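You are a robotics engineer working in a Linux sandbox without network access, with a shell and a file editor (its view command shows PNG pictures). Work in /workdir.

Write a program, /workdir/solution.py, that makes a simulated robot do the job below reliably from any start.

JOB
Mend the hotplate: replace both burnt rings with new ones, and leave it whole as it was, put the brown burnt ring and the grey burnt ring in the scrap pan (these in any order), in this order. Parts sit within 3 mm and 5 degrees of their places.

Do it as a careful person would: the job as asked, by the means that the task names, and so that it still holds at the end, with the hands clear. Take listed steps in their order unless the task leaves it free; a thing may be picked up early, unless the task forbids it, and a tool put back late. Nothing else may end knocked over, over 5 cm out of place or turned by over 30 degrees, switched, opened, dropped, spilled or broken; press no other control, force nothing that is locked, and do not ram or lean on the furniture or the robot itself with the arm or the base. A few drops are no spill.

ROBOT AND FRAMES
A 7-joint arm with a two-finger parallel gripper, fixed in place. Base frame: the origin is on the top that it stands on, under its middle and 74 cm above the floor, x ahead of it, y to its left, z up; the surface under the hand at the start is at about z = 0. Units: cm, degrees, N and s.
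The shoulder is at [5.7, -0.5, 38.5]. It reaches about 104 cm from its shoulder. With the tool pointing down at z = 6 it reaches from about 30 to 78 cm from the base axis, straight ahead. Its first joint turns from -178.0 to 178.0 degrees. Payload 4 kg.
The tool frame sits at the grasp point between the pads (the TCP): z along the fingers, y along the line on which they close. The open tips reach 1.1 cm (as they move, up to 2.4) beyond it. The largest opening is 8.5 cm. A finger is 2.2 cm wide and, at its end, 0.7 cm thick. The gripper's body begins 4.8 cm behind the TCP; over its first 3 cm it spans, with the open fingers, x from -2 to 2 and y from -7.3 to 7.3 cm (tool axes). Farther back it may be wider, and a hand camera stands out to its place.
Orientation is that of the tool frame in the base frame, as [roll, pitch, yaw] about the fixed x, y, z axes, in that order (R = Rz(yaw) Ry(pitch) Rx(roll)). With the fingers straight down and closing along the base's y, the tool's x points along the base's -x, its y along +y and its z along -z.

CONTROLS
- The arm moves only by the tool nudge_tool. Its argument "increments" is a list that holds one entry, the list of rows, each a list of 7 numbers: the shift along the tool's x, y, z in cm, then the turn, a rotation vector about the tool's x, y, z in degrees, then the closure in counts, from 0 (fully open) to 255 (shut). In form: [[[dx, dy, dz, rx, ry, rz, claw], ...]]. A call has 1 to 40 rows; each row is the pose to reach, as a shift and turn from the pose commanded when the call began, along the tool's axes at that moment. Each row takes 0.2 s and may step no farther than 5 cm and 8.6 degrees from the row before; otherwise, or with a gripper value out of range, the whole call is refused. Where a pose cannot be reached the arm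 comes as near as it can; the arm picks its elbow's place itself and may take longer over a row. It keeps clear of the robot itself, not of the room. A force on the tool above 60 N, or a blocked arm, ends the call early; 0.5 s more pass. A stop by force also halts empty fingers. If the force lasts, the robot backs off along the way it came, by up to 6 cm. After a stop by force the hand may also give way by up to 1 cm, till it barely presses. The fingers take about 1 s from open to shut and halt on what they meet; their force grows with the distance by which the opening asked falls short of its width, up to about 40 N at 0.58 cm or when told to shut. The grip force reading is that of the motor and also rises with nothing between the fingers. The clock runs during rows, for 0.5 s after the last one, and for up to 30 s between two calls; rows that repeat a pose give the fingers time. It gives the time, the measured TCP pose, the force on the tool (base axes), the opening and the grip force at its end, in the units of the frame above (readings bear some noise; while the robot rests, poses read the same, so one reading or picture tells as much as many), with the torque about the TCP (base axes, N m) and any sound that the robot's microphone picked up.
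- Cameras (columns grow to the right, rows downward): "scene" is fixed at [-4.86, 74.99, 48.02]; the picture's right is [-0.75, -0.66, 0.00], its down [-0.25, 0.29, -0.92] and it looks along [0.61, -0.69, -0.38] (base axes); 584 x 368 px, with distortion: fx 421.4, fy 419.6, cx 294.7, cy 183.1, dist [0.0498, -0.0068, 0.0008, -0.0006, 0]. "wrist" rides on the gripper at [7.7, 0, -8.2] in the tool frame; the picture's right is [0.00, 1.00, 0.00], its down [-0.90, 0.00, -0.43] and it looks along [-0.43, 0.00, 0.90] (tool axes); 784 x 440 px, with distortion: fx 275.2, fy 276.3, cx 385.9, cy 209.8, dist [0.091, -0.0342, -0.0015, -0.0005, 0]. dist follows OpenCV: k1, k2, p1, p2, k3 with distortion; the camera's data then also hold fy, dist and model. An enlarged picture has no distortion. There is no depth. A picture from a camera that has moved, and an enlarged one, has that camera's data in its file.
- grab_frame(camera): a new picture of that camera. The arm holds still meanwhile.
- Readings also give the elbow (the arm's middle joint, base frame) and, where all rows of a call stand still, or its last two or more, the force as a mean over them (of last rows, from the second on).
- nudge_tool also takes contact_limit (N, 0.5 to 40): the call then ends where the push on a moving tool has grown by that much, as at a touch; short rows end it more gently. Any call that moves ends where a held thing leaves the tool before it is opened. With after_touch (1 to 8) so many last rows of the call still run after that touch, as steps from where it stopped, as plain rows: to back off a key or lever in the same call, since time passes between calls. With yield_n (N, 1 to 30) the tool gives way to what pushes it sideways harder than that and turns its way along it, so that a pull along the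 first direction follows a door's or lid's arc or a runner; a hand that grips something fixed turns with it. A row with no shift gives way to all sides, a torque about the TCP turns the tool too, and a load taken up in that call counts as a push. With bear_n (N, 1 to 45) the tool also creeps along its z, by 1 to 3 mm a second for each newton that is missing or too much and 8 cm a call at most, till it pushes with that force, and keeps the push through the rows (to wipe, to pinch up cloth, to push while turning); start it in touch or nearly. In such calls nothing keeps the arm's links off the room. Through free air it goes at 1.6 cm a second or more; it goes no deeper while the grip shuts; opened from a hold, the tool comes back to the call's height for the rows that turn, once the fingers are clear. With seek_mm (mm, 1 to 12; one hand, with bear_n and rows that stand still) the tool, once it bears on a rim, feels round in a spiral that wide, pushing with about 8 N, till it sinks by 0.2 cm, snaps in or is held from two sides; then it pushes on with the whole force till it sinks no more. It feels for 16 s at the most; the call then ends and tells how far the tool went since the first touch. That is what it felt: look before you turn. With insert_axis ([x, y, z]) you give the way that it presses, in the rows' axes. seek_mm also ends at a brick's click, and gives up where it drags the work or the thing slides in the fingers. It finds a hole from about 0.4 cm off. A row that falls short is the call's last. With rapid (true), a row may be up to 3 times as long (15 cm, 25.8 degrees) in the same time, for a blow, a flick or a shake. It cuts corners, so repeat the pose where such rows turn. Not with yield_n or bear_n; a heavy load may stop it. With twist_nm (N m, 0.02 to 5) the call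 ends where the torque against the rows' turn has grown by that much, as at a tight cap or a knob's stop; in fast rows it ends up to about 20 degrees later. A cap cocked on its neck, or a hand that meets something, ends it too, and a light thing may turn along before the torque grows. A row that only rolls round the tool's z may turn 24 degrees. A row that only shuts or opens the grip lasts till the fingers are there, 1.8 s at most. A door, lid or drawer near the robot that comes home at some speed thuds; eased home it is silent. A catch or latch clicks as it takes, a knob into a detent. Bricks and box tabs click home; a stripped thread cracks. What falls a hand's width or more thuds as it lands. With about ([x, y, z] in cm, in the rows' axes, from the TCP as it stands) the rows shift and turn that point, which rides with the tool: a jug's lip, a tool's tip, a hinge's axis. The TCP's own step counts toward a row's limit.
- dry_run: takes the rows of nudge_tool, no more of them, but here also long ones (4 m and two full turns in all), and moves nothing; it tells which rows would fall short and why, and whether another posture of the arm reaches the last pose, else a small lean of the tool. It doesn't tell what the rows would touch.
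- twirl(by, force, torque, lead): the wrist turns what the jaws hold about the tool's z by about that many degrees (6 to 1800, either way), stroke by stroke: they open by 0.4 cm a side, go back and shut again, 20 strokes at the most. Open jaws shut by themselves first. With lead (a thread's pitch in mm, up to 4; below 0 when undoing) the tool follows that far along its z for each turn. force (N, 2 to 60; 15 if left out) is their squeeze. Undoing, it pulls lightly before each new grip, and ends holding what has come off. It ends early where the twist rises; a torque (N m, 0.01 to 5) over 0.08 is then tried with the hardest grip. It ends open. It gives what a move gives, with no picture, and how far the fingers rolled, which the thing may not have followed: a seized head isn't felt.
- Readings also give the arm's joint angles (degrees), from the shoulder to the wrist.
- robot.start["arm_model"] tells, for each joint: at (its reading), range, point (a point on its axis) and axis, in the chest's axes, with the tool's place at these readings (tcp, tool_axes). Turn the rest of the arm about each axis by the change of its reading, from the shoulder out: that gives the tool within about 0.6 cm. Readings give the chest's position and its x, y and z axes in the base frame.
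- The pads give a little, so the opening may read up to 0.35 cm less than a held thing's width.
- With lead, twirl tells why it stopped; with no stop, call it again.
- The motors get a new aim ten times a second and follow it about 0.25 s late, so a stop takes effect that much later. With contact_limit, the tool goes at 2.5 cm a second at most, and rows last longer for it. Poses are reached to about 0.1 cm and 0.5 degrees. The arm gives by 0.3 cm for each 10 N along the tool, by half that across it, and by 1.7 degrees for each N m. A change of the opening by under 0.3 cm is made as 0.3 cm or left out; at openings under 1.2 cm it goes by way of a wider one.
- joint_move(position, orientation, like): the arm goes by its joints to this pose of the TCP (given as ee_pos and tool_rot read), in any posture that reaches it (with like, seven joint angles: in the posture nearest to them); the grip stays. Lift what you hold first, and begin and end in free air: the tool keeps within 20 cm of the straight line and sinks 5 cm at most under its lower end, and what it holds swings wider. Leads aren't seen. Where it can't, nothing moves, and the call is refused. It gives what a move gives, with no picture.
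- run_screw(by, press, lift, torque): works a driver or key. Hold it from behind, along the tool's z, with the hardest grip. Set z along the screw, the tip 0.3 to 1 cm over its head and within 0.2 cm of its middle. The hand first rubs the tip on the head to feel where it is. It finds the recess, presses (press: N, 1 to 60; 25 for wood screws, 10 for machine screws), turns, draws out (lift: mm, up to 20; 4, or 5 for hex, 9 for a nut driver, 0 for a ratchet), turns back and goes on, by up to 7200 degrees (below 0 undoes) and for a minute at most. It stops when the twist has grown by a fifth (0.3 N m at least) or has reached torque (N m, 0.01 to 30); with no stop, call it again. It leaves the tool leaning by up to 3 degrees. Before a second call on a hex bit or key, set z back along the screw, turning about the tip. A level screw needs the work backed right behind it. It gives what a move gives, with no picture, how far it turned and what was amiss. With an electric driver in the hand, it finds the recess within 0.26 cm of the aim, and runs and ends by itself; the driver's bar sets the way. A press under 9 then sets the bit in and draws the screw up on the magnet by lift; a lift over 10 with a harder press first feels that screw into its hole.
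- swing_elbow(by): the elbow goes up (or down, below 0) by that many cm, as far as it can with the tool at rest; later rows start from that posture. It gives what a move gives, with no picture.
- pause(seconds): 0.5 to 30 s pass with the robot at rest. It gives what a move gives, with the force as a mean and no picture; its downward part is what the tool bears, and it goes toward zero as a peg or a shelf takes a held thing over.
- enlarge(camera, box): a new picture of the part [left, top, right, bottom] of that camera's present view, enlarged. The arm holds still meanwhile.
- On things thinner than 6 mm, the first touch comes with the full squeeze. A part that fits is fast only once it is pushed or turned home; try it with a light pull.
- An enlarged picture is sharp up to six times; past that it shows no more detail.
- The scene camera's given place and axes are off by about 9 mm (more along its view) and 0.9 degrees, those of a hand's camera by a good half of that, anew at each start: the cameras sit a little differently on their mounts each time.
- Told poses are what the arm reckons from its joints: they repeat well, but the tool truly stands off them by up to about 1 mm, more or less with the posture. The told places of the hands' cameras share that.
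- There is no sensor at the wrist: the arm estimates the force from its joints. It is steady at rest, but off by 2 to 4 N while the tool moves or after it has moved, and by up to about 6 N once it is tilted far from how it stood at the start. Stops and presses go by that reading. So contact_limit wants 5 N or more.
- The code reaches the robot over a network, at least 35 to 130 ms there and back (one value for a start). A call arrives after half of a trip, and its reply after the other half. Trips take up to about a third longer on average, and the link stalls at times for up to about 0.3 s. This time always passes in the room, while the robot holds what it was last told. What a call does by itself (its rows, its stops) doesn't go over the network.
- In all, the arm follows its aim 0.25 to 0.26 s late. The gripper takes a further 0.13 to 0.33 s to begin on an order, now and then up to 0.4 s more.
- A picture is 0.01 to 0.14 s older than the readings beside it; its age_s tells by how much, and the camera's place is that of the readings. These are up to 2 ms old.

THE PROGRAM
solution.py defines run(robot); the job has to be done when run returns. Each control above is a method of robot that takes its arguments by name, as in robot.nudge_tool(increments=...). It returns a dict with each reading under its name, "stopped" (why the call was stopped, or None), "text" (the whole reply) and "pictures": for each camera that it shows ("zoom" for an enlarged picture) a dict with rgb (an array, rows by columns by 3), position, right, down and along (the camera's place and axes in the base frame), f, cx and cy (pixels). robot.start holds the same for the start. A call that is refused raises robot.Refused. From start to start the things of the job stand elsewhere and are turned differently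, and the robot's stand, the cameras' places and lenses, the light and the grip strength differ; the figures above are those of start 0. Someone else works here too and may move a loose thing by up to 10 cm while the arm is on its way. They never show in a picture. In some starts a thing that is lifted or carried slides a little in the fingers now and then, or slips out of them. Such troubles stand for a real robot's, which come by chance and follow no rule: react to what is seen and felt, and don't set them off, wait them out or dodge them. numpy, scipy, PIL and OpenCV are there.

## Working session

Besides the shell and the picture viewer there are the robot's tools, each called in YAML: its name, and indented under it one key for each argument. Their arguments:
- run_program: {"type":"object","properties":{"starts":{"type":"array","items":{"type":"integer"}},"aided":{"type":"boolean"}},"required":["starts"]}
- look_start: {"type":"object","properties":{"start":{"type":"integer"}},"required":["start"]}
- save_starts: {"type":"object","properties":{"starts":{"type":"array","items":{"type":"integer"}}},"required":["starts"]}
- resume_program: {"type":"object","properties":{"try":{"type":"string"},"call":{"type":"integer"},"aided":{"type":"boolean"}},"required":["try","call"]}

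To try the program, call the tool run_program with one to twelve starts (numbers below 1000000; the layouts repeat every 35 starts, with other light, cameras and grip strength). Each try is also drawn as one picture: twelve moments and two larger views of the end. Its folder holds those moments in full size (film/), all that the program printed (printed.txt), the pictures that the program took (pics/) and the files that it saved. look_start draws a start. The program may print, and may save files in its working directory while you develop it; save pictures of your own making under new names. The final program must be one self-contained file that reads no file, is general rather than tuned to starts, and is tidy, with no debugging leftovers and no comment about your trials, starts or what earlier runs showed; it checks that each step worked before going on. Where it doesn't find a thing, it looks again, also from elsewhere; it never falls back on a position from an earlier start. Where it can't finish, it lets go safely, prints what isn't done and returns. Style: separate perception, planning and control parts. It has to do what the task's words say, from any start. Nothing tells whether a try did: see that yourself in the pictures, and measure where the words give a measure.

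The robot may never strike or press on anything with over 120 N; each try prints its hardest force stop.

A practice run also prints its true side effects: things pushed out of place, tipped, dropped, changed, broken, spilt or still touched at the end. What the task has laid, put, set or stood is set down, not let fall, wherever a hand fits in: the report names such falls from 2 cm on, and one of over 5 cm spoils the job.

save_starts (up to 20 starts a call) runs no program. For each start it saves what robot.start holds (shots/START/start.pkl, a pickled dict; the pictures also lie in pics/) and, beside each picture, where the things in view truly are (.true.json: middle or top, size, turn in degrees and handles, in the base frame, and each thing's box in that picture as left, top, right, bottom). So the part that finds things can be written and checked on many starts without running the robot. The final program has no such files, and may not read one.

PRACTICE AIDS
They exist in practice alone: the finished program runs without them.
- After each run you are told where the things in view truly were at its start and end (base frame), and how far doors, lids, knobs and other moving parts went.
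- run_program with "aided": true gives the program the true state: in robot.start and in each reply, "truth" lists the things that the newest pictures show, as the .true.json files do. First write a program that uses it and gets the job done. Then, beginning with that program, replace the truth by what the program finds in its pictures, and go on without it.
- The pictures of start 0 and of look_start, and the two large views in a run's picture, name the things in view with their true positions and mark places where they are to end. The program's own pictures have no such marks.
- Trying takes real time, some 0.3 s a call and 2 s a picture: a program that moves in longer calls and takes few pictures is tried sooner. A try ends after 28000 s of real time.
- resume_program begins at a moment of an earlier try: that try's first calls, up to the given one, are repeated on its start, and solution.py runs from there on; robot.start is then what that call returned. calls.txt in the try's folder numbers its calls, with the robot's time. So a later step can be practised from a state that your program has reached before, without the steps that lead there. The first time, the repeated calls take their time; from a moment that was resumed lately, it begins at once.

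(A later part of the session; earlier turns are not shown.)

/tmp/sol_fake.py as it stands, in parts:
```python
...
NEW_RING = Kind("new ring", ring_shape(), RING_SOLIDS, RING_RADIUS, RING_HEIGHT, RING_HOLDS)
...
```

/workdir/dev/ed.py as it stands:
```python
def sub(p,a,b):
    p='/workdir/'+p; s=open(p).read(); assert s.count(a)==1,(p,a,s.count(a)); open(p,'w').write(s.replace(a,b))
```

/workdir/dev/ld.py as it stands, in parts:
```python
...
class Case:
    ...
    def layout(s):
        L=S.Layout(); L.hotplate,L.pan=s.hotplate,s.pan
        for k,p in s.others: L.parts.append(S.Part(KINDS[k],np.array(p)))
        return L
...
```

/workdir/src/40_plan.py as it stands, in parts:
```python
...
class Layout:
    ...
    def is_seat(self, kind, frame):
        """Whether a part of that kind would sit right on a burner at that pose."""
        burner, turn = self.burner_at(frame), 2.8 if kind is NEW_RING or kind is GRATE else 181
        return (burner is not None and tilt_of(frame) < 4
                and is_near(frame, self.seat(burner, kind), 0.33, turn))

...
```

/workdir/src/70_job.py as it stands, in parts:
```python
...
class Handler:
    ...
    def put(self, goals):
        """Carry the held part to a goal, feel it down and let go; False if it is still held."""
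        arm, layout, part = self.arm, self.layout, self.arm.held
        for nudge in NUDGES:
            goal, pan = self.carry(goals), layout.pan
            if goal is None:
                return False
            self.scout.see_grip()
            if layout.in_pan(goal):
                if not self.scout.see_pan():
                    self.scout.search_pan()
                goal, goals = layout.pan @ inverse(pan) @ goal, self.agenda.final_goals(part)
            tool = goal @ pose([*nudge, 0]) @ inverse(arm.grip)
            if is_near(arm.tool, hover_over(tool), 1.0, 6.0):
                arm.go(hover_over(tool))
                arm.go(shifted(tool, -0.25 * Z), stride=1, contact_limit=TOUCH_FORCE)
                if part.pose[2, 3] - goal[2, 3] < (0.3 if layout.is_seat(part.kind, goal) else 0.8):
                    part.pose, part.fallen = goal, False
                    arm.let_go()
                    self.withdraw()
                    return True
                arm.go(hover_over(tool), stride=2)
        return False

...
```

run_program:
  starts: [15,21,22,23,24,25,26,27]
  aided: true

```text
start 15: the program ran to its end; ended at 447 s after 310 calls; force stops 0; side effects: none; picture: runs/017_start15/film.png
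truly, at the start (base frame, cm): new flame ring middle [30.2, 23.2, 0.8], turned -48.0 degrees; burner cap middle [50.0, 7.0, 11.7], turned 180.0 degrees; pan grate middle [50.0, 7.0, 11.3], turned 180.0 degrees; new flame ring middle [14.0, 23.3, 0.8], turned -32.0 degrees; burner cap middle [30.0, 7.0, 11.7], turned 180.0 degrees; pan grate middle [30.0, 7.0, 11.3], turned 180.0 degrees; burnt ring middle [50.0, 7.0, 10.7], turned 180.0 degrees; burnt ring middle [30.0, 7.0, 10.7], turned 180.0 degrees; scrap top [75.9, 11.7, 0.4], turned 144.0 degrees; salvaged hotplate left knob middle [50.0, 19.1, 4.5], turned to 0.0 degrees (shut 0.0, open 90.0); salvaged hotplate middle [40.0, 6.0, 5.6], turned 180.0 degrees; salvaged hotplate right knob middle [30.0, 19.1, 4.5], turned to 0.0 degrees (shut 0.0, open 90.0); scrap pan middle [75.9, 11.7, 1.5], turned 144.0 degrees
truly, at the end (base frame, cm): new flame ring middle [50.0, 7.0, 10.7], turned 180.0 degrees; burner cap middle [50.0, 7.0, 11.7], turned 180.0 degrees; pan grate middle [50.0, 7.0, 11.3], turned -180.0 degrees; new flame ring middle [30.0, 7.0, 10.7], turned 179.0 degrees; burner cap middle [30.0, 7.0, 11.7], turned -180.0 degrees; pan grate middle [30.0, 7.0, 11.3], turned -180.0 degrees; burnt ring middle [78.4, 10.0, 1.2], turned 113.0 degrees; burnt ring middle [72.9, 14.0, 1.2], turned 129.0 degrees; scrap top [75.9, 11.7, 0.4], turned 144.0 degrees; scrap pan middle [75.9, 11.7, 1.5], turned 144.0 degrees; salvaged hotplate left knob middle [50.0, 19.1, 4.5], turned to 0.0 degrees (shut 0.0, open 90.0)
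truly, parts that move: salvaged hotplate left knob turns from 0 (shut) to 90 (open) degrees: 0 at the start, 0 to 0 on the way, 0 at the end; salvaged hotplate right knob turns from 0 (shut) to 90 (open) degrees: 0 at the start, 0 to 0 on the way, 0 at the end
The hotplate is mended and both burnt rings are in the scrap pan.

start 21: the program ran to its end; ended at 474 s after 336 calls; force stops 0; side effects: none; picture: runs/017_start21/film.png
truly, at the start (base frame, cm): new flame ring middle [41.0, 27.9, 0.8], turned -6.0 degrees; burner cap middle [60.0, 12.0, 11.7], turned 180.0 degrees; pan grate middle [60.0, 12.0, 11.3], turned 180.0 degrees; new flame ring middle [21.6, 26.1, 0.8], turned 76.0 degrees; burner cap middle [40.0, 12.0, 11.7], turned 180.0 degrees; pan grate middle [40.0, 12.0, 11.3], turned 180.0 degrees; burnt ring middle [60.0, 12.0, 10.7], turned 180.0 degrees; burnt ring middle [40.0, 12.0, 10.7], turned 180.0 degrees; scrap top [80.5, 18.6, 0.4], turned 175.0 degrees; leaflet middle [53.5, -18.1, 13.3], turned -171.0 degrees; salvaged hotplate middle [50.0, 11.0, 5.6], turned 180.0 degrees
truly, at the end (base frame, cm): new flame ring middle [60.0, 12.0, 10.7], turned 179.0 degrees; burner cap middle [60.0, 12.0, 11.7], turned 180.0 degrees; pan grate middle [60.1, 12.0, 11.3], turned 180.0 degrees; new flame ring middle [40.0, 11.9, 10.7], turned 179.0 degrees; burner cap middle [40.0, 12.0, 11.7], turned 180.0 degrees; pan grate middle [40.1, 12.0, 11.3], turned -180.0 degrees; burnt ring middle [77.7, 18.8, 1.2], turned 159.0 degrees; burnt ring middle [84.1, 18.2, 1.2], turned -125.0 degrees; scrap top [80.5, 18.6, 0.4], turned 175.0 degrees; scrap pan middle [80.5, 18.6, 1.5], turned 175.0 degrees; salvaged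 hotplate left knob middle [60.0, 24.1, 4.5], turned to 0.0 degrees (shut 0.0, open 90.0); salvaged hotplate middle [50.0, 11.0, 5.6], turned 180.0 degrees
truly, parts that move: salvaged hotplate right knob turns from 0 (shut) to 90 (open) degrees: 0 at the start, 0 to 0 on the way, 0 at the end; salvaged hotplate left knob turns from 0 (shut) to 90 (open) degrees: 0 at the start, 0 to 0 on the way, 0 at the end
the fingers did not get hold of the new ring; trying again
The hotplate is mended and both burnt rings are in the scrap pan.

start 22: the program ran to its end; ended at 407 s after 297 calls; force stops 0; side effects: none; picture: runs/017_start22/film.png
truly, at the start (base frame, cm): new flame ring middle [22.7, 33.1, 0.8], turned -177.0 degrees; burner cap middle [60.0, 17.0, 11.7], turned 180.0 degrees; pan grate middle [60.0, 17.0, 11.3], turned 180.0 degrees; new flame ring middle [39.1, 33.1, 0.8], turned 123.0 degrees; burner cap middle [40.0, 17.0, 11.7], turned 180.0 degrees; pan grate middle [40.0, 17.0, 11.3], turned 180.0 degrees; burnt ring middle [60.0, 17.0, 10.7], turned 180.0 degrees; burnt ring middle [40.0, 17.0, 10.7], turned 180.0 degrees; scrap top [80.4, 17.7, 0.4], turned -171.0 degrees; salvaged hotplate right knob middle [40.0, 29.1, 4.5], turned to 0.0 degrees (shut 0.0, open 90.0); salvaged hotplate middle [50.0, 16.0, 5.6], turned 180.0 degrees; salvaged hotplate left knob middle [60.0, 29.1, 4.5], turned to 0.0 degrees (shut 0.0, open 90.0)
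truly, at the end (base frame, cm): new flame ring middle [40.0, 16.9, 10.7], turned -179.0 degrees; burner cap middle [60.0, 16.9, 11.7], turned 180.0 degrees; pan grate middle [60.1, 16.9, 11.3], turned 180.0 degrees; new flame ring middle [60.0, 16.9, 10.7], turned 180.0 degrees; burner cap middle [40.0, 17.0, 11.7], turned 180.0 degrees; pan grate middle [40.1, 17.0, 11.3], turned 180.0 degrees; burnt ring middle [83.5, 18.2, 1.2], turned -156.0 degrees; burnt ring middle [77.7, 17.3, 1.2], turned -97.0 degrees; scrap top [80.4, 17.7, 0.4], turned -171.0 degrees; scrap pan middle [80.4, 17.7, 1.5], turned -171.0 degrees; salvaged hotplate left knob middle [60.0, 29.1, 4.5], turned to 0.0 degrees (shut 0.0, open 90.0); salvaged hotplate middle [50.0, 16.0, 5.6], turned 180.0 degrees
truly, parts that move: salvaged hotplate right knob turns from 0 (shut) to 90 (open) degrees: 0 at the start, 0 to 0 on the way, 0 at the end; salvaged hotplate left knob turns from 0 (shut) to 90 (open) degrees: 0 at the start, 0 to 0 on the way, 0 at the end
The hotplate is mended and both burnt rings are in the scrap pan.

start 23: the program ran to its end; ended at 487 s after 331 calls; force stops 0; side effects: none; picture: runs/017_start23/film.png
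truly, at the start (base frame, cm): new flame ring middle [17.7, 21.0, 0.8], turned -99.0 degrees; burner cap middle [60.0, 17.0, 11.7], turned 180.0 degrees; pan grate middle [60.0, 17.0, 11.3], turned 180.0 degrees; new flame ring middle [15.4, 31.6, 0.8], turned 13.0 degrees; burner cap middle [40.0, 17.0, 11.7], turned 180.0 degrees; pan grate middle [40.0, 17.0, 11.3], turned 180.0 degrees; burnt ring middle [60.0, 17.0, 10.7], turned 180.0 degrees; burnt ring middle [40.0, 17.0, 10.7], turned 180.0 degrees; scrap top [85.3, 26.1, 0.4], turned 149.0 degrees; leaflet middle [46.2, -14.4, 13.3], turned -169.0 degrees
truly, at the end (base frame, cm): new flame ring middle [60.0, 17.0, 10.7], turned 180.0 degrees; burner cap middle [60.0, 17.0, 11.7], turned -180.0 degrees; pan grate middle [60.1, 17.0, 11.3], turned -180.0 degrees; new flame ring middle [39.9, 17.0, 10.7], turned 180.0 degrees; burner cap middle [40.0, 17.0, 11.7], turned 180.0 degrees; pan grate middle [40.0, 17.0, 11.3], turned 180.0 degrees; burnt ring middle [82.1, 28.1, 1.2], turned -165.0 degrees; burnt ring middle [87.8, 24.6, 1.2], turned -136.0 degrees; scrap top [85.3, 26.1, 0.4], turned 149.0 degrees; salvaged hotplate left knob middle [60.0, 29.1, 4.5], turned to 0.0 degrees (shut 0.0, open 90.0); scrap pan middle [85.3, 26.1, 1.5], turned 149.0 degrees; salvaged hotplate middle [50.0, 16.0, 5.6], turned 180.0 degrees
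truly, parts that move: salvaged hotplate right knob turns from 0 (shut) to 90 (open) degrees: 0 at the start, 0 to 0 on the way, 0 at the end; salvaged hotplate left knob turns from 0 (shut) to 90 (open) degrees: 0 at the start, 0 to 0 on the way, 0 at the end
the new ring slipped out of the fingers; trying again
The hotplate is mended and both burnt rings are in the scrap pan.

start 24: the program ran to its end; ended at 458 s after 303 calls; force stops 0; side effects: none; picture: runs/017_start24/film.png
truly, at the start (base frame, cm): new flame ring middle [33.8, 12.6, 0.8], turned -60.0 degrees; burner cap middle [54.4, -16.3, 11.7], turned 135.0 degrees; pan grate middle [54.4, -16.3, 11.3], turned 135.0 degrees; new flame ring middle [41.4, 21.1, 0.8], turned 74.0 degrees; burner cap middle [40.3, -2.1, 11.7], turned 135.0 degrees; pan grate middle [40.3, -2.1, 11.3], turned 135.0 degrees; burnt ring middle [54.4, -16.3, 10.7], turned 135.0 degrees; burnt ring middle [40.3, -2.1, 10.7], turned 135.0 degrees; scrap top [77.9, -22.4, 0.4], turned 153.0 degrees; leaflet middle [34.3, -34.6, 13.3], turned 128.0 degrees; salvaged hotplate middle [46.7, -9.9, 5.6], turned 135.0 degrees
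truly, at the end (base frame, cm): new flame ring middle [54.4, -16.2, 10.7], turned 135.0 degrees; burner cap middle [54.5, -16.2, 11.7], turned 134.0 degrees; pan grate middle [54.5, -16.2, 11.3], turned 135.0 degrees; new flame ring middle [40.3, -2.0, 10.7], turned 138.0 degrees; burner cap middle [40.3, -2.0, 11.7], turned 139.0 degrees; pan grate middle [40.4, -2.0, 11.3], turned 135.0 degrees; burnt ring middle [80.8, -23.6, 1.2], turned 138.0 degrees; burnt ring middle [75.5, -20.9, 1.2], turned -172.0 degrees; scrap top [78.0, -22.4, 0.4], turned 153.0 degrees; scrap pan middle [78.0, -22.4, 1.5], turned 153.0 degrees; salvaged hotplate left knob middle [63.0, -7.7, 4.5], turned to 0.0 degrees (shut 0.0, open 90.0)
truly, parts that move: salvaged hotplate right knob turns from 0 (shut) to 90 (open) degrees: 0 at the start, 0 to 0 on the way, 0 at the end; salvaged hotplate left knob turns from 0 (shut) to 90 (open) degrees: -0 at the start, -0 to -0 on the way, 0 at the end
The hotplate is mended and both burnt rings are in the scrap pan.

start 25: the program ran to its end; ended at 420 s after 295 calls; force stops 0; side effects: none; picture: runs/017_start25/film.png
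truly, at the start (base frame, cm): new flame ring middle [36.9, 34.5, 0.8], turned -27.0 degrees; burner cap middle [55.0, 17.0, 11.7], turned 180.0 degrees; pan grate middle [55.0, 17.0, 11.3], turned 180.0 degrees; new flame ring middle [16.1, 28.3, 0.8], turned -26.0 degrees; burner cap middle [35.0, 17.0, 11.7], turned 180.0 degrees; pan grate middle [35.0, 17.0, 11.3], turned 180.0 degrees; burnt ring middle [55.0, 17.0, 10.7], turned 180.0 degrees; burnt ring middle [35.0, 17.0, 10.7], turned 180.0 degrees; scrap top [80.1, 24.6, 0.4], turned 154.0 degrees; leaflet middle [53.4, -21.9, 13.3], turned -175.0 degrees
truly, at the end (base frame, cm): new flame ring middle [55.0, 17.0, 10.7], turned -180.0 degrees; burner cap middle [55.0, 17.0, 11.7], turned 180.0 degrees; pan grate middle [55.0, 16.9, 11.3], turned -180.0 degrees; new flame ring middle [35.0, 17.0, 10.7], turned 179.0 degrees; burner cap middle [35.0, 16.9, 11.7], turned -180.0 degrees; pan grate middle [35.0, 17.0, 11.3], turned -180.0 degrees; burnt ring middle [82.8, 23.1, 1.2], turned 108.0 degrees; burnt ring middle [76.9, 26.2, 1.2], turned 173.0 degrees; scrap top [80.1, 24.6, 0.4], turned 154.0 degrees; scrap pan middle [80.1, 24.6, 1.5], turned 154.0 degrees; salvaged hotplate left knob middle [55.0, 29.1, 4.5], turned to 0.0 degrees (shut 0.0, open 90.0)
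truly, parts that move: salvaged hotplate right knob turns from 0 (shut) to 90 (open) degrees: 0 at the start, 0 to 0 on the way, 0 at the end; salvaged hotplate left knob turns from 0 (shut) to 90 (open) degrees: -0 at the start, -0 to -0 on the way, 0 at the end
The hotplate is mended and both burnt rings are in the scrap pan.

start 26: the program ran to its end; ended at 495 s after 331 calls; force stops 0; side effects: none; picture: runs/017_start26/film.png
truly, at the start (base frame, cm): new flame ring middle [24.6, 18.8, 0.8], turned -49.0 degrees; burner cap middle [60.0, 2.0, 11.7], turned 180.0 degrees; pan grate middle [60.0, 2.0, 11.3], turned 180.0 degrees; new flame ring middle [18.3, 10.5, 0.8], turned -88.0 degrees; burner cap middle [40.0, 2.0, 11.7], turned 180.0 degrees; pan grate middle [40.0, 2.0, 11.3], turned 180.0 degrees; burnt ring middle [60.0, 2.0, 10.7], turned 180.0 degrees; burnt ring middle [40.0, 2.0, 10.7], turned 180.0 degrees; scrap top [85.3, 10.6, 0.4], turned 167.0 degrees; salvaged hotplate middle [50.0, 1.0, 5.6], turned 180.0 degrees; salvaged hotplate left knob middle [60.0, 14.1, 4.5], turned to 0.0 degrees (shut 0.0, open 90.0); salvaged hotplate right knob middle [40.0, 14.1, 4.5], turned to 0.0 degrees (shut 0.0, open 90.0); leaflet middle [49.1, -29.0, 13.3], turned 179.0 degrees
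truly, at the end (base frame, cm): new flame ring middle [60.0, 1.9, 10.7], turned -179.0 degrees; burner cap middle [60.0, 2.0, 11.7], turned 178.0 degrees; pan grate middle [60.1, 2.0, 11.3], turned -180.0 degrees; new flame ring middle [39.9, 1.9, 10.7], turned 180.0 degrees; burner cap middle [40.0, 1.9, 11.7], turned 180.0 degrees; pan grate middle [39.9, 2.0, 11.3], turned -180.0 degrees; burnt ring middle [88.3, 10.0, 1.2], turned 152.0 degrees; burnt ring middle [81.6, 11.4, 1.2], turned -133.0 degrees; scrap top [85.3, 10.6, 0.4], turned 167.0 degrees; scrap pan middle [85.3, 10.6, 1.5], turned 167.0 degrees; salvaged hotplate left knob middle [60.0, 14.1, 4.5], turned to 0.0 degrees (shut 0.0, open 90.0); salvaged hotplate middle [50.0, 1.0, 5.6], turned 180.0 degrees
truly, parts that move: salvaged hotplate left knob turns from 0 (shut) to 90 (open) degrees: 0 at the start, 0 to 0 on the way, 0 at the end; salvaged hotplate right knob turns from 0 (shut) to 90 (open) degrees: 0 at the start, 0 to 0 on the way, 0 at the end
the grate slipped out of the fingers; trying again
The hotplate is mended and both burnt rings are in the scrap pan.

start 27: the program ran to its end; ended at 473 s after 340 calls; force stops 0; side effects: none; picture: runs/017_start27/film.png
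truly, at the start (base frame, cm): new flame ring middle [33.9, 40.7, 0.8], turned 93.0 degrees; burner cap middle [55.0, 22.0, 11.7], turned 180.0 degrees; pan grate middle [55.0, 22.0, 11.3], turned 180.0 degrees; new flame ring middle [16.6, 30.0, 0.8], turned 89.0 degrees; burner cap middle [35.0, 22.0, 11.7], turned 180.0 degrees; pan grate middle [35.0, 22.0, 11.3], turned 180.0 degrees; burnt ring middle [55.0, 22.0, 10.7], turned 180.0 degrees; burnt ring middle [35.0, 22.0, 10.7], turned 180.0 degrees; scrap top [81.6, 31.1, 0.4], turned 151.0 degrees; salvaged hotplate middle [45.0, 21.0, 5.6], turned 180.0 degrees; salvaged hotplate right knob middle [35.0, 34.1, 4.5], turned to 0.0 degrees (shut 0.0, open 90.0); leaflet middle [54.0, -4.6, 13.3], turned 176.0 degrees; salvaged hotplate left knob middle [55.0, 34.1, 4.5], turned to 0.0 degrees (shut 0.0, open 90.0)
truly, at the end (base frame, cm): new flame ring middle [54.9, 21.9, 10.7], turned -177.0 degrees; burner cap middle [54.9, 22.0, 11.7], turned 180.0 degrees; pan grate middle [55.0, 22.1, 11.3], turned 180.0 degrees; new flame ring middle [34.9, 22.0, 10.7], turned -179.0 degrees; burner cap middle [34.9, 21.9, 11.7], turned -180.0 degrees; pan grate middle [35.0, 22.0, 11.3], turned 180.0 degrees; burnt ring middle [78.5, 32.9, 1.2], turned 151.0 degrees; burnt ring middle [84.3, 29.7, 1.2], turned -149.0 degrees; scrap top [81.6, 31.1, 0.4], turned 151.0 degrees; scrap pan middle [81.6, 31.1, 1.5], turned 151.0 degrees; salvaged hotplate left knob middle [55.0, 34.1, 4.5], turned to 0.0 degrees (shut 0.0, open 90.0); salvaged hotplate middle [45.0, 21.0, 5.6], turned 180.0 degrees
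truly, parts that move: salvaged hotplate right knob turns from 0 (shut) to 90 (open) degrees: 0 at the start, 0 to 0 on the way, 0 at the end; salvaged hotplate left knob turns from 0 (shut) to 90 (open) degrees: 0 at the start, 0 to 0 on the way, 0 at the end
the burnt ring slipped out of the fingers; trying again
The hotplate is mended and both burnt rings are in the scrap pan.
```

```bash
cd /workdir && python3 dev/sum.py 017 | cut -c1-420
```

```text
017_start15 g0 c0 b0_ n-10S c0 g0 g0 c-20 b-10_ n-NONE n-30_ n-10 c-20 g0 b10 b0 OK
017_start21 g0 c0 b10_ n-20S n-20S {GRIP#98} c0 g0 g0 c0 b10_ n0 [PRINT the fingers did not get hold of the new ring; trying again] {#212 found} n10 c0 g0 b10 b20 OK
017_start22 g0 c0 b10_ {GRIP#79} n-20S c0 g0 g0 c0 b-10_ n0 c0 g0 b20 b10 OK
017_start23 g0 c0 b10_ n-10 * {#104 found} n-10 c0 g0 g0 c0 b10_ n0 c0 g0 b30 b30 OK
017_start24 g0 c0 b10_ n-10 {GRIP#94 e0.1,0.1,0.3,0.1} {GRIP#98 e0.1,0.0,0.4,-0.0} {GRIP#102} c0 g0 g0 c0 b-10_ n0 {GRIP#204 e0.0,0.0,0.1,-2.9} c10 g0 b20 b-10 OK
017_start25 g0 c0 b0_ n-10 {GRIP#93} c0 g0 g0 c0 b0_ n0 {GRIP#196} c0 g0 {GRIP#230} b20 b10 OK
017_start26 g0 c0 b10_ n-10 c0 g0 g0 * {#149 found} g0 c0 b0_ n-20 {GRIP#224} c0 g0 {GRIP#258 e-0.0,0.0,0.3,0.0} {GRIP#266 e-0.0,-0.1,0.3,-0.1} b30 b20 OK
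017_start27 g0 c0 b10_ n0 {GRIP#92 e0.1,-0.2,0.0,-4.3} n0 {GRIP#109 e0.1,-0.0,-0.0,-2.8} c0 g0 g0 c0 b10_ n0 c10 g0 b30 * {#284 found e-0.1,-0.1,-0.4,0.1} b30 b20 OK
```

```bash
cd /workdir && show(){ awk -F'#' -v a=$2 -v b=$3 '{split($2,x," "); n=x[1]+0; if (n>=a && n<=b) f=1; if (n>b) f=0; if (f) print}' runs/$1/log.txt | grep -v "dry short" | sed -E 's/ q( -?[0-9]+){7}//; s/\{.*//' | cut -c1-150; }; show 017_start24 89 107; echo; show 017_start26 255 271; echo; show 017_start21 95 103
```

```text
  #89 n1 t141 33.53 12.71 2.51 | 179.8 10.1 150.5 F 1 -0 0 w5.24  
  #90 n7 t144 33.62 12.71 6.29 | -179.8 10.4 150.6 F 1 0 -3 w5.24  
  #92 n32 t152 61.51 -9.60 16.01 | -179.9 10.3 10.9 F 2 -2 -2 w5.21  
  #93 n6 t154 54.75 -16.22 16.25 | -179.9 10.1 -14.8 F 2 -1 -1 w5.21  
     fit (54.53 -16.02 13.54 y45.1 t1.5) s0.98 v0.95
 GRIP#94 new ring change [-0. -0. -0. -0. -0. -0.] err(0.06 0.06 0.34 y0.1) true[54.4, -16.2, 14.2] t2
  #95 n1 t155 54.75 -16.21 16.24 | -179.9 10.1 -14.8 F 2 -1 -1 w5.21  
  #96 n9 t158 54.80 -16.29 12.81 | 180.0 9.8 -14.9 F -0 -0 -2 w5.21 STOP row 9: touch; the c 
  #97 n5 t160 54.77 -16.15 16.21 | 179.6 10.6 -15.0 F -0 -1 -1 w5.21  
     fit (54.50 -16.00 13.49 y45.0 t0.4) s0.98 v0.95
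 GRIP#98 new ring change [-0. -0. -0. -0. -0. -0.] err(0.06 0.02 0.40 y-0.0) true[54.4, -16.1, 14.1] t1
  #99 n1 t161 54.75 -16.24 16.21 | -179.7 9.9 -14.8 F -0 0 -1 w5.21  
  #100 n9 t164 54.80 -16.25 12.79 | 179.9 10.3 -14.9 F 0 -1 0 w5.21 STOP row 9: touch; the c 
  #101 n5 t165 54.69 -16.18 16.24 | -180.0 10.3 -14.8 F 0 -2 -1 w5.21  
     fit (54.48 -16.00 13.49 y45.1 t0.6) s0.98 v0.95
 GRIP#102 new ring change [ 0.07 -0.12  0.23  0.    0.84  0.  ] err(0.17 0.10 0.19 y0.1) true[54.3, -16.1, 14.1] t0
  #103 n1 t166 54.83 -16.17 16.43 | -180.0 10.3 -14.8 F -1 -1 -1 w5.21  
  #104 n9 t169 54.89 -16.26 12.80 | 180.0 11.2 -14.9 F 1 -1 2 w5.21 STOP row 9: touch; the c 
  #105 n1 t170 54.83 -16.28 12.78 | 180.0 11.2 -14.9 F 2 -0 1 w5.97  
  #106 n9 t173 55.69 -16.51 21.46 | -179.9 11.2 -14.8 F 1 -1 1 w5.97  
   TRUE#107 new flame ring [54.4, -16.2, 10.7] y135.0 t0
     fit (54.56 -16.08 10.06 y45.0 t1.6) s0.99 v1.00
     fit (54.48 -16.02 9.90 y45.0 t0.0) s1.00 v1.00
     fit (54.47 -16.02 9.90 y45.4 t0.0) s1.00 v1.00
     fit (54.47 -16.02 9.90 y45.4 t0.0) s1.00 v1.00
 SEE#107 new ring True (54.47 -16.02 9.90 y45.4 t0.0) err(0.07 0.18 0.00 y0.4) true[54.4, -16.2, 10.7] t0
PLAN cap from (60.77 -16.96 8.50 y60.0 t0.0) yaw -45 lean 0 roll -48 open 6.6 direct goal (54.48 -16.13 10.90 y45.0 t0.0)

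  #255 n7 t395 60.10 1.87 20.32 | 180.0 0.0 -0.2 F 1 -1 -5 w3.16  
  #257 n19 t399 39.92 2.01 19.35 | -179.7 0.1 45.4 F 1 -1 -5 w3.16  
     fit (39.83 2.03 12.03 y90.4 t0.4) s0.95 v0.67
 GRIP#258 grate change [-0.  0. -0. -0. -0. -0.] err(-0.02 0.00 0.31 y0.0) true[39.9, 2.0, 14.7] t0
  #259 n1 t400 39.97 1.92 19.44 | 179.8 -0.5 45.4 F 0 -2 -6 w3.16  
  #260 n9 t403 39.93 2.01 15.89 | 179.8 0.1 45.4 F -0 -1 -5 w3.16 STOP row 9: touch; the c 
  #261 n5 t405 39.93 1.98 19.42 | -179.7 0.2 45.4 F 0 -2 -6 w3.16  
     fit (39.82 1.99 12.11 y90.4 t0.4) s0.95 v0.67
 GRIP#262 grate change [-0.  0. -0. -0. -0. -0.] err(-0.01 -0.03 0.28 y0.0) true[39.9, 2.0, 14.8] t1
  #263 n1 t406 39.88 1.97 19.33 | 179.9 -0.3 45.4 F -1 -3 -5 w3.16  
  #264 n8 t408 40.03 1.98 15.89 | 179.9 0.2 45.3 F 2 -1 -4 w3.16 STOP row 8: touch; the c 
  #265 n5 t410 39.90 1.98 19.46 | 179.9 0.3 45.3 F -0 -0 -5 w3.16  
     fit (39.87 1.98 12.11 y90.3 t0.2) s0.94 v0.67
 GRIP#266 grate change [-0.  0. -0. -0. -0. -0.] err(-0.03 -0.06 0.32 y-0.1) true[39.9, 2.0, 14.8] t0
  #267 n1 t411 40.01 2.16 19.32 | -179.6 -0.3 45.4 F 2 -2 -5 w3.16  
  #268 n8 t414 39.90 2.04 15.88 | 179.9 0.0 45.3 F -0 1 -4 w3.16 STOP row 8: touch; the c 
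  #269 n1 t415 39.90 2.04 15.88 | 179.9 0.0 45.2 F 2 -0 1 w3.97  
  #270 n9 t417 39.89 2.15 24.72 | 179.8 0.0 45.2 F -0 -3 2 w3.97  
     fit (39.87 1.99 8.53 y90.3 t0.3) s0.95 v0.89
     fit (39.88 2.01 8.50 y90.3 t0.0) s0.97 v0.90
 SEE#271 grate True (39.88 2.01 8.50 y90.3 t0.0) err(-0.02 0.01 -0.05 y0.3) true[39.9, 2.0, 11.3] t0

  #96 n32 t141 56.52 15.21 17.59 | 179.7 20.2 -37.8 F -1 -0 -3 w5.4  
  #97 n11 t144 60.19 11.62 16.30 | 180.0 19.7 -74.4 F 1 -1 -2 w5.4  
     fit (60.16 11.85 13.77 y90.3 t0.6) s0.98 v0.92
 GRIP#98 new ring change [ 0.16 -0.03 -0.23 -0.    0.48 -0.  ] err(0.06 -0.25 0.17 y0.3) true[60.1, 12.1, 14.4] t0
  #99 n1 t144 60.12 11.65 16.28 | -179.8 20.4 -74.9 F 1 -1 -2 w5.4  
  #100 n9 t147 60.19 11.59 13.18 | -179.8 20.1 -74.9 F 1 -5 -1 w5.4 STOP row 9: touch; the c 
  #101 n5 t148 60.09 11.84 16.26 | 179.9 20.6 -74.4 F 1 -1 -2 w5.4  
     fit (60.07 12.09 13.71 y90.3 t1.2) s0.97 v0.91
 GRIP#102 new ring change [-0. -0. -0. -0. -0. -0.] err(0.15 -0.20 0.14 y0.3) true[59.9, 12.3, 14.4] t1
  #103 n1 t149 60.16 11.79 16.25 | 179.7 19.9 -74.5 F 1 -1 -2 w5.4  
```

```bash
cd /workdir && python3 - <<'E'
import sys; sys.path.insert(0,'dev')
from ed import sub
sub('src/70_job.py',"< (0.3 if layout.is_seat(part.kind, goal) else 0.8)","< (0.45 if layout.is_seat(part.kind, goal) else 0.8)")
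sub('src/40_plan.py',"2.8 if kind is NEW_RING","2.5 if kind is NEW_RING")
E
./build.sh; cp solution.py /tmp/sol_fake.py; (SOL=/tmp/sol_fake.py nohup python3 dev/fake.py $(for s in 2 3 4; do for i in $(seq 0 34); do echo $i:$s; done; done) > /tmp/mc2.txt 2>&1 &)
```

```text
2148 solution.py
```

run_program:
  starts: [28,29,31,32,33,34]
  aided: true

```text
start 28: the program ran to its end; ended at 501 s after 326 calls; force stops 0; side effects: none; picture: runs/018_start28/film.png
truly, at the start (base frame, cm): new flame ring middle [28.4, 24.7, 0.8], turned -46.0 degrees; burner cap middle [54.4, -16.3, 11.7], turned 135.0 degrees; pan grate middle [54.4, -16.3, 11.3], turned 135.0 degrees; new flame ring middle [48.2, 13.7, 0.8], turned -23.0 degrees; burner cap middle [40.3, -2.1, 11.7], turned 135.0 degrees; pan grate middle [40.3, -2.1, 11.3], turned 135.0 degrees; burnt ring middle [54.4, -16.3, 10.7], turned 135.0 degrees; burnt ring middle [40.3, -2.1, 10.7], turned 135.0 degrees; scrap top [77.0, -24.0, 0.4], turned 131.0 degrees; salvaged hotplate middle [46.7, -9.9, 5.6], turned 135.0 degrees; salvaged hotplate left knob middle [63.0, -7.7, 4.5], turned to 0.0 degrees (shut 0.0, open 90.0); leaflet middle [29.9, -28.4, 13.3], turned 137.0 degrees; salvaged hotplate right knob middle [48.9, 6.4, 4.5], turned to 0.0 degrees (shut 0.0, open 90.0); scrap pan middle [77.0, -24.0, 1.5], turned 131.0 degrees
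truly, at the end (base frame, cm): new flame ring middle [40.3, -2.0, 10.7], turned 134.0 degrees; burner cap middle [54.5, -16.3, 11.7], turned 135.0 degrees; pan grate middle [54.4, -16.3, 11.3], turned 135.0 degrees; new flame ring middle [54.5, -16.2, 10.7], turned 135.0 degrees; burner cap middle [40.3, -2.0, 11.7], turned 135.0 degrees; pan grate middle [40.3, -2.1, 11.3], turned 135.0 degrees; burnt ring middle [74.9, -21.7, 1.2], turned 150.0 degrees; burnt ring middle [79.0, -26.3, 1.2], turned 161.0 degrees; scrap top [77.0, -24.0, 0.4], turned 131.0 degrees; scrap pan middle [77.0, -24.0, 1.5], turned 131.0 degrees; salvaged hotplate left knob middle [63.0, -7.7, 4.5], turned to 0.0 degrees (shut 0.0, open 90.0); salvaged hotplate middle [46.7, -9.9, 5.6], turned 135.0 degrees
truly, parts that move: salvaged hotplate left knob turns from 0 (shut) to 90 (open) degrees: 0 at the start, 0 to 0 on the way, 0 at the end; salvaged hotplate right knob turns from 0 (shut) to 90 (open) degrees: 0 at the start, 0 to 0 on the way, 0 at the end
the fingers did not get hold of the burnt ring; trying again
The hotplate is mended and both burnt rings are in the scrap pan.

start 29: the program ran to its end; ended at 419 s after 295 calls; force stops 0; side effects: none; picture: runs/018_start29/film.png
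truly, at the start (base frame, cm): new flame ring middle [46.7, 29.6, 0.8], turned -9.0 degrees; burner cap middle [60.0, 12.0, 11.7], turned -180.0 degrees; pan grate middle [60.0, 12.0, 11.3], turned -180.0 degrees; new flame ring middle [16.6, 22.0, 0.8], turned -126.0 degrees; burner cap middle [40.0, 12.0, 11.7], turned -180.0 degrees; pan grate middle [40.0, 12.0, 11.3], turned -180.0 degrees; burnt ring middle [60.0, 12.0, 10.7], turned -180.0 degrees; burnt ring middle [40.0, 12.0, 10.7], turned -180.0 degrees; scrap top [86.7, 14.8, 0.4], turned 179.0 degrees; salvaged hotplate middle [50.0, 11.0, 5.6], turned -180.0 degrees; salvaged hotplate left knob middle [60.0, 24.1, 4.5], turned to 0.0 degrees (shut 0.0, open 90.0); salvaged hotplate right knob middle [40.0, 24.1, 4.5], turned to 0.0 degrees (shut 0.0, open 90.0); leaflet middle [47.4, -19.8, 13.3], turned -165.0 degrees
truly, at the end (base frame, cm): new flame ring middle [59.9, 12.0, 10.7], turned 179.0 degrees; burner cap middle [59.9, 12.0, 11.7], turned 180.0 degrees; pan grate middle [60.0, 12.0, 11.3], turned -180.0 degrees; new flame ring middle [39.9, 12.1, 10.7], turned 179.0 degrees; burner cap middle [40.0, 12.1, 11.7], turned -180.0 degrees; pan grate middle [39.9, 12.0, 11.3], turned 180.0 degrees; burnt ring middle [89.8, 14.9, 1.2], turned -166.0 degrees; burnt ring middle [83.7, 14.8, 1.2], turned 104.0 degrees; scrap top [86.7, 14.8, 0.4], turned 179.0 degrees; scrap pan middle [86.7, 14.8, 1.5], turned 179.0 degrees; salvaged hotplate left knob middle [60.0, 24.1, 4.5], turned to 0.0 degrees (shut 0.0, open 90.0); salvaged hotplate middle [50.0, 11.0, 5.6], turned 180.0 degrees
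truly, parts that move: salvaged hotplate left knob turns from 0 (shut) to 90 (open) degrees: 0 at the start, 0 to 0 on the way, 0 at the end; salvaged hotplate right knob turns from 0 (shut) to 90 (open) degrees: 0 at the start, 0 to 0 on the way, 0 at the end
The hotplate is mended and both burnt rings are in the scrap pan.

start 31: the program ran to its end; ended at 421 s after 297 calls; force stops 0; side effects: none; picture: runs/018_start31/film.png
truly, at the start (base frame, cm): new flame ring middle [31.7, 27.4, 0.8], turned -175.0 degrees; burner cap middle [54.4, -9.2, 11.7], turned 135.0 degrees; pan grate middle [54.4, -9.2, 11.3], turned 135.0 degrees; new flame ring middle [37.5, 35.0, 0.8], turned -134.0 degrees; burner cap middle [40.3, 4.9, 11.7], turned 135.0 degrees; pan grate middle [40.3, 4.9, 11.3], turned 135.0 degrees; burnt ring middle [54.4, -9.2, 10.7], turned 135.0 degrees; scrap top [72.2, -27.5, 0.4], turned 116.0 degrees; salvaged hotplate right knob middle [48.9, 13.5, 4.5], turned to 0.0 degrees (shut 0.0, open 90.0); salvaged hotplate middle [46.7, -2.8, 5.6], turned 135.0 degrees; salvaged hotplate left knob middle [63.0, -0.6, 4.5], turned to 0.0 degrees (shut 0.0, open 90.0)
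truly, at the end (base frame, cm): new flame ring middle [54.5, -9.2, 10.7], turned 135.0 degrees; burner cap middle [54.5, -9.2, 11.7], turned 135.0 degrees; pan grate middle [54.5, -9.2, 11.3], turned 135.0 degrees; new flame ring middle [40.3, 4.9, 10.7], turned 135.0 degrees; burner cap middle [40.3, 4.9, 11.7], turned 135.0 degrees; pan grate middle [40.3, 4.9, 11.3], turned 135.0 degrees; burnt ring middle [70.3, -24.2, 1.2], turned 101.0 degrees; burnt ring middle [73.7, -30.4, 1.2], turned -139.0 degrees; scrap top [72.2, -27.5, 0.4], turned 116.0 degrees; scrap pan middle [72.2, -27.5, 1.5], turned 116.0 degrees; salvaged hotplate left knob middle [63.0, -0.6, 4.5], turned to 0.0 degrees (shut 0.0, open 90.0)
truly, parts that move: salvaged hotplate right knob turns from 0 (shut) to 90 (open) degrees: 0 at the start, 0 to 0 on the way, 0 at the end; salvaged hotplate left knob turns from 0 (shut) to 90 (open) degrees: 0 at the start, 0 to 0 on the way, 0 at the end
The hotplate is mended and both burnt rings are in the scrap pan.

start 32: the program ran to its end; ended at 606 s after 379 calls; force stops 0; side effects: none; picture: runs/018_start32/film.png
truly, at the start (base frame, cm): new flame ring middle [10.6, 34.0, 0.8], turned -126.0 degrees; burner cap middle [55.0, 22.0, 11.7], turned 180.0 degrees; pan grate middle [55.0, 22.0, 11.3], turned 180.0 degrees; new flame ring middle [-1.8, 38.1, 0.8], turned 125.0 degrees; burner cap middle [35.0, 22.0, 11.7], turned 180.0 degrees; pan grate middle [35.0, 22.0, 11.3], turned 180.0 degrees; burnt ring middle [55.0, 22.0, 10.7], turned 180.0 degrees; burnt ring middle [35.0, 22.0, 10.7], turned 180.0 degrees; scrap top [78.7, 25.2, 0.4], turned 167.0 degrees; salvaged hotplate right knob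 middle [35.0, 34.1, 4.5], turned to 0.0 degrees (shut 0.0, open 90.0); salvaged hotplate middle [45.0, 21.0, 5.6], turned 180.0 degrees; salvaged hotplate left knob middle [55.0, 34.1, 4.5], turned to 0.0 degrees (shut 0.0, open 90.0)
truly, at the end (base frame, cm): new flame ring middle [55.1, 22.0, 10.7], turned 180.0 degrees; burner cap middle [55.1, 22.0, 11.7], turned -179.0 degrees; pan grate middle [55.0, 21.9, 11.3], turned -180.0 degrees; new flame ring middle [35.0, 21.9, 10.7], turned -180.0 degrees; burner cap middle [35.0, 21.9, 11.7], turned 180.0 degrees; pan grate middle [35.0, 22.0, 11.3], turned -180.0 degrees; burnt ring middle [71.0, 6.3, 0.8], turned 165.0 degrees; burnt ring middle [81.6, 24.5, 1.2], turned -164.0 degrees; scrap top [78.7, 25.2, 0.4], turned 167.0 degrees
truly, parts that move: salvaged hotplate right knob turns from 0 (shut) to 90 (open) degrees: 0 at the start, 0 to 0 on the way, 0 at the end; salvaged hotplate left knob turns from 0 (shut) to 90 (open) degrees: 0 at the start, 0 to 0 on the way, 0 at the end
the cap slipped out of the fingers; trying again
the burnt ring slipped out of the fingers; trying again
the fingers did not get hold of the burnt ring; trying again
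Stopped because the burnt ring cannot be reached. Not done: the burnt ring of burner 1 is not in the pan.

start 33: the program ran to its end; ended at 434 s after 297 calls; force stops 0; side effects: none; picture: runs/018_start33/film.png
truly, at the start (base frame, cm): new flame ring middle [41.9, 35.8, 0.8], turned -26.0 degrees; burner cap middle [60.0, 17.0, 11.7], turned -180.0 degrees; pan grate middle [60.0, 17.0, 11.3], turned -180.0 degrees; new flame ring middle [15.7, 29.3, 0.8], turned 67.0 degrees; burner cap middle [40.0, 17.0, 11.7], turned -180.0 degrees; pan grate middle [40.0, 17.0, 11.3], turned -180.0 degrees; burnt ring middle [60.0, 17.0, 10.7], turned -180.0 degrees; burnt ring middle [40.0, 17.0, 10.7], turned -180.0 degrees; scrap top [86.6, 17.5, 0.4], turned -175.0 degrees; salvaged hotplate right knob middle [40.0, 29.1, 4.5], turned to 0.0 degrees (shut 0.0, open 90.0); salvaged hotplate middle [50.0, 16.0, 5.6], turned -180.0 degrees; salvaged hotplate left knob middle [60.0, 29.1, 4.5], turned to 0.0 degrees (shut 0.0, open 90.0)
truly, at the end (base frame, cm): new flame ring middle [60.1, 17.0, 10.7], turned 180.0 degrees; burner cap middle [60.1, 16.9, 11.7], turned -180.0 degrees; pan grate middle [60.1, 16.9, 11.3], turned -180.0 degrees; new flame ring middle [40.1, 17.0, 10.7], turned 180.0 degrees; burner cap middle [40.0, 16.9, 11.7], turned -180.0 degrees; pan grate middle [40.1, 17.0, 11.3], turned 180.0 degrees; burnt ring middle [82.4, 17.1, 1.2], turned -109.0 degrees; burnt ring middle [89.1, 17.7, 1.2], turned -129.0 degrees; scrap top [86.6, 17.5, 0.4], turned -175.0 degrees; scrap pan middle [86.6, 17.5, 1.5], turned -175.0 degrees; salvaged hotplate left knob middle [60.0, 29.1, 4.5], turned to 0.0 degrees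 (shut 0.0, open 90.0); salvaged hotplate middle [50.0, 16.0, 5.6], turned -180.0 degrees
truly, parts that move: salvaged hotplate right knob turns from 0 (shut) to 90 (open) degrees: 0 at the start, 0 to 0 on the way, 0 at the end; salvaged hotplate left knob turns from 0 (shut) to 90 (open) degrees: 0 at the start, 0 to 0 on the way, 0 at the end
The hotplate is mended and both burnt rings are in the scrap pan.

start 34: the program ran to its end; ended at 463 s after 329 calls; force stops 0; side effects: none; picture: runs/018_start34/film.png
truly, at the start (base frame, cm): new flame ring middle [29.7, 28.8, 0.8], turned 59.0 degrees; burner cap middle [60.0, 12.0, 11.7], turned -180.0 degrees; pan grate middle [60.0, 12.0, 11.3], turned -180.0 degrees; new flame ring middle [16.8, 28.0, 0.8], turned -41.0 degrees; burner cap middle [40.0, 12.0, 11.7], turned -180.0 degrees; pan grate middle [40.0, 12.0, 11.3], turned -180.0 degrees; burnt ring middle [60.0, 12.0, 10.7], turned -180.0 degrees; burnt ring middle [40.0, 12.0, 10.7], turned -180.0 degrees; scrap top [81.1, 15.1, 0.4], turned -157.0 degrees; salvaged hotplate middle [50.0, 11.0, 5.6], turned -180.0 degrees; leaflet middle [40.8, -13.4, 13.3], turned 177.0 degrees; salvaged hotplate left knob middle [60.0, 24.1, 4.5], turned to 0.0 degrees (shut 0.0, open 90.0); salvaged hotplate right knob middle [40.0, 24.1, 4.5], turned to 0.0 degrees (shut 0.0, open 90.0); scrap pan middle [81.1, 15.1, 1.5], turned -157.0 degrees
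truly, at the end (base frame, cm): new flame ring middle [60.1, 12.0, 10.7], turned -180.0 degrees; burner cap middle [60.1, 12.0, 11.7], turned -180.0 degrees; pan grate middle [60.1, 12.0, 11.3], turned -180.0 degrees; new flame ring middle [40.0, 12.0, 10.7], turned 180.0 degrees; burner cap middle [40.0, 12.0, 11.7], turned 180.0 degrees; pan grate middle [40.1, 12.0, 11.3], turned -180.0 degrees; burnt ring middle [83.9, 16.3, 1.2], turned 170.0 degrees; burnt ring middle [78.4, 13.9, 1.2], turned -37.0 degrees; scrap top [81.1, 15.1, 0.4], turned -157.0 degrees; scrap pan middle [81.1, 15.1, 1.5], turned -157.0 degrees; salvaged hotplate left knob middle [60.0, 24.1, 4.5], turned to 0.0 degrees (shut 0.0, open 90.0); salvaged hotplate middle [50.0, 11.0, 5.6], turned -180.0 degrees
truly, parts that move: salvaged hotplate left knob turns from 0 (shut) to 90 (open) degrees: 0 at the start, 0 to 0 on the way, 0 at the end; salvaged hotplate right knob turns from 0 (shut) to 90 (open) degrees: 0 at the start, 0 to 0 on the way, 0 at the end
the fingers did not get hold of the burnt ring; trying again
The hotplate is mended and both burnt rings are in the scrap pan.
```

```bash
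cd /workdir && python3 dev/sum.py 018 | cut -c1-420; wc -l /tmp/mc2.txt; grep -v " OK$" /tmp/mc2.txt | cut -c1-260
```

```text
018_start28 g0 c0 b10_ n-10 c0 g0 g0 c0 b-10_ n0 c0 g0 b20 b10 [PRINT the fingers did not get hold of the burnt ring; trying again] {#288 found} b-20 OK
018_start29 g0 c0 b10_ n0 c0 g0 g0 c0 b10_ n-10 c0 g0 b20 b30 OK
018_start31 g0 c0 b10_ n0 c0 g0 g0 c0 b-10_ n0 c0 g0 b-10 b-20 OK
018_start32 g0 c0 b0_ n0 c0 * {#116 found} c10 g0 g0 c0 b10_ * {#222 found} n0 c0 g0 b20 [PRINT the fingers did not get hold of the burnt ring; trying again] {#344 found e0.6,0.8,0.0,0.1} b-NONE b-30 b-NONE b-NONE L b-NONE b-NONE [PRINT Stopped because the burnt ring cannot be reached. Not done: the burnt ring of burner 1 is not in the pan]
018_start33 g0 c0 b-10w_ n0 c10 g0 g0 c0 b-10_ n0 c0 g0 b10w b30 OK
018_start34 g0 {GRIP#42} c0 b10_ n10 c0 g0 g0 c0 b-10_ n0 c0 g0 b20 [PRINT the fingers did not get hold of the burnt ring; trying again] {#269 found} b30 b20 {GRIP#311} OK
44 /tmp/mc2.txt
15:2 cpu 15 t 186 g0 c0 b0_ n-10S c0 g0 g0 c-20 b-10_ * n-NONE n-NONE n-NONE n-NONE [PRINT Stopped because the new ring cannot be reached. Not done: the new ring of burner 2 is not in its place; the cap of burner 2 ]
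```

```bash
cd /workdir; ls; wc -l src/*.py; cat /tmp/mc2.txt | grep -v " OK$"; wc -l /tmp/mc2.txt; ps aux | grep fake | head
```

```text
__pycache__
build.sh
dev
pics
runs
shots
solution.py
src
start0
tab.py
  170 src/00_head.py
  223 src/10_shapes.py
  194 src/20_fit.py
  297 src/30_find.py
  574 src/40_plan.py
  188 src/50_control.py
  175 src/60_scout.py
  226 src/70_job.py
 2047 total
15:2 cpu 15 t 186 g0 c0 b0_ n-10S c0 g0 g0 c-20 b-10_ * n-NONE n-NONE n-NONE n-NONE [PRINT Stopped because the new ring cannot be reached. Not done: the new ring of burner 2 is not in its place; the cap of burner 2 ]
9:3 cpu 199 t 207 g0 c0 b10_ * n0 c0 g0 * g0 g0 c0 b10_ n-NONE n-NONE n-NONE n-NONE [PRINT Stopped because the new ring cannot be reached. Not done: the new ring of burner 2 is not in its place; the cap of burner 2 ]
46 /tmp/mc2.txt
agent     5376  0.0  0.0   4320  2688 ?        S    16:48   0:00 grep fake
```

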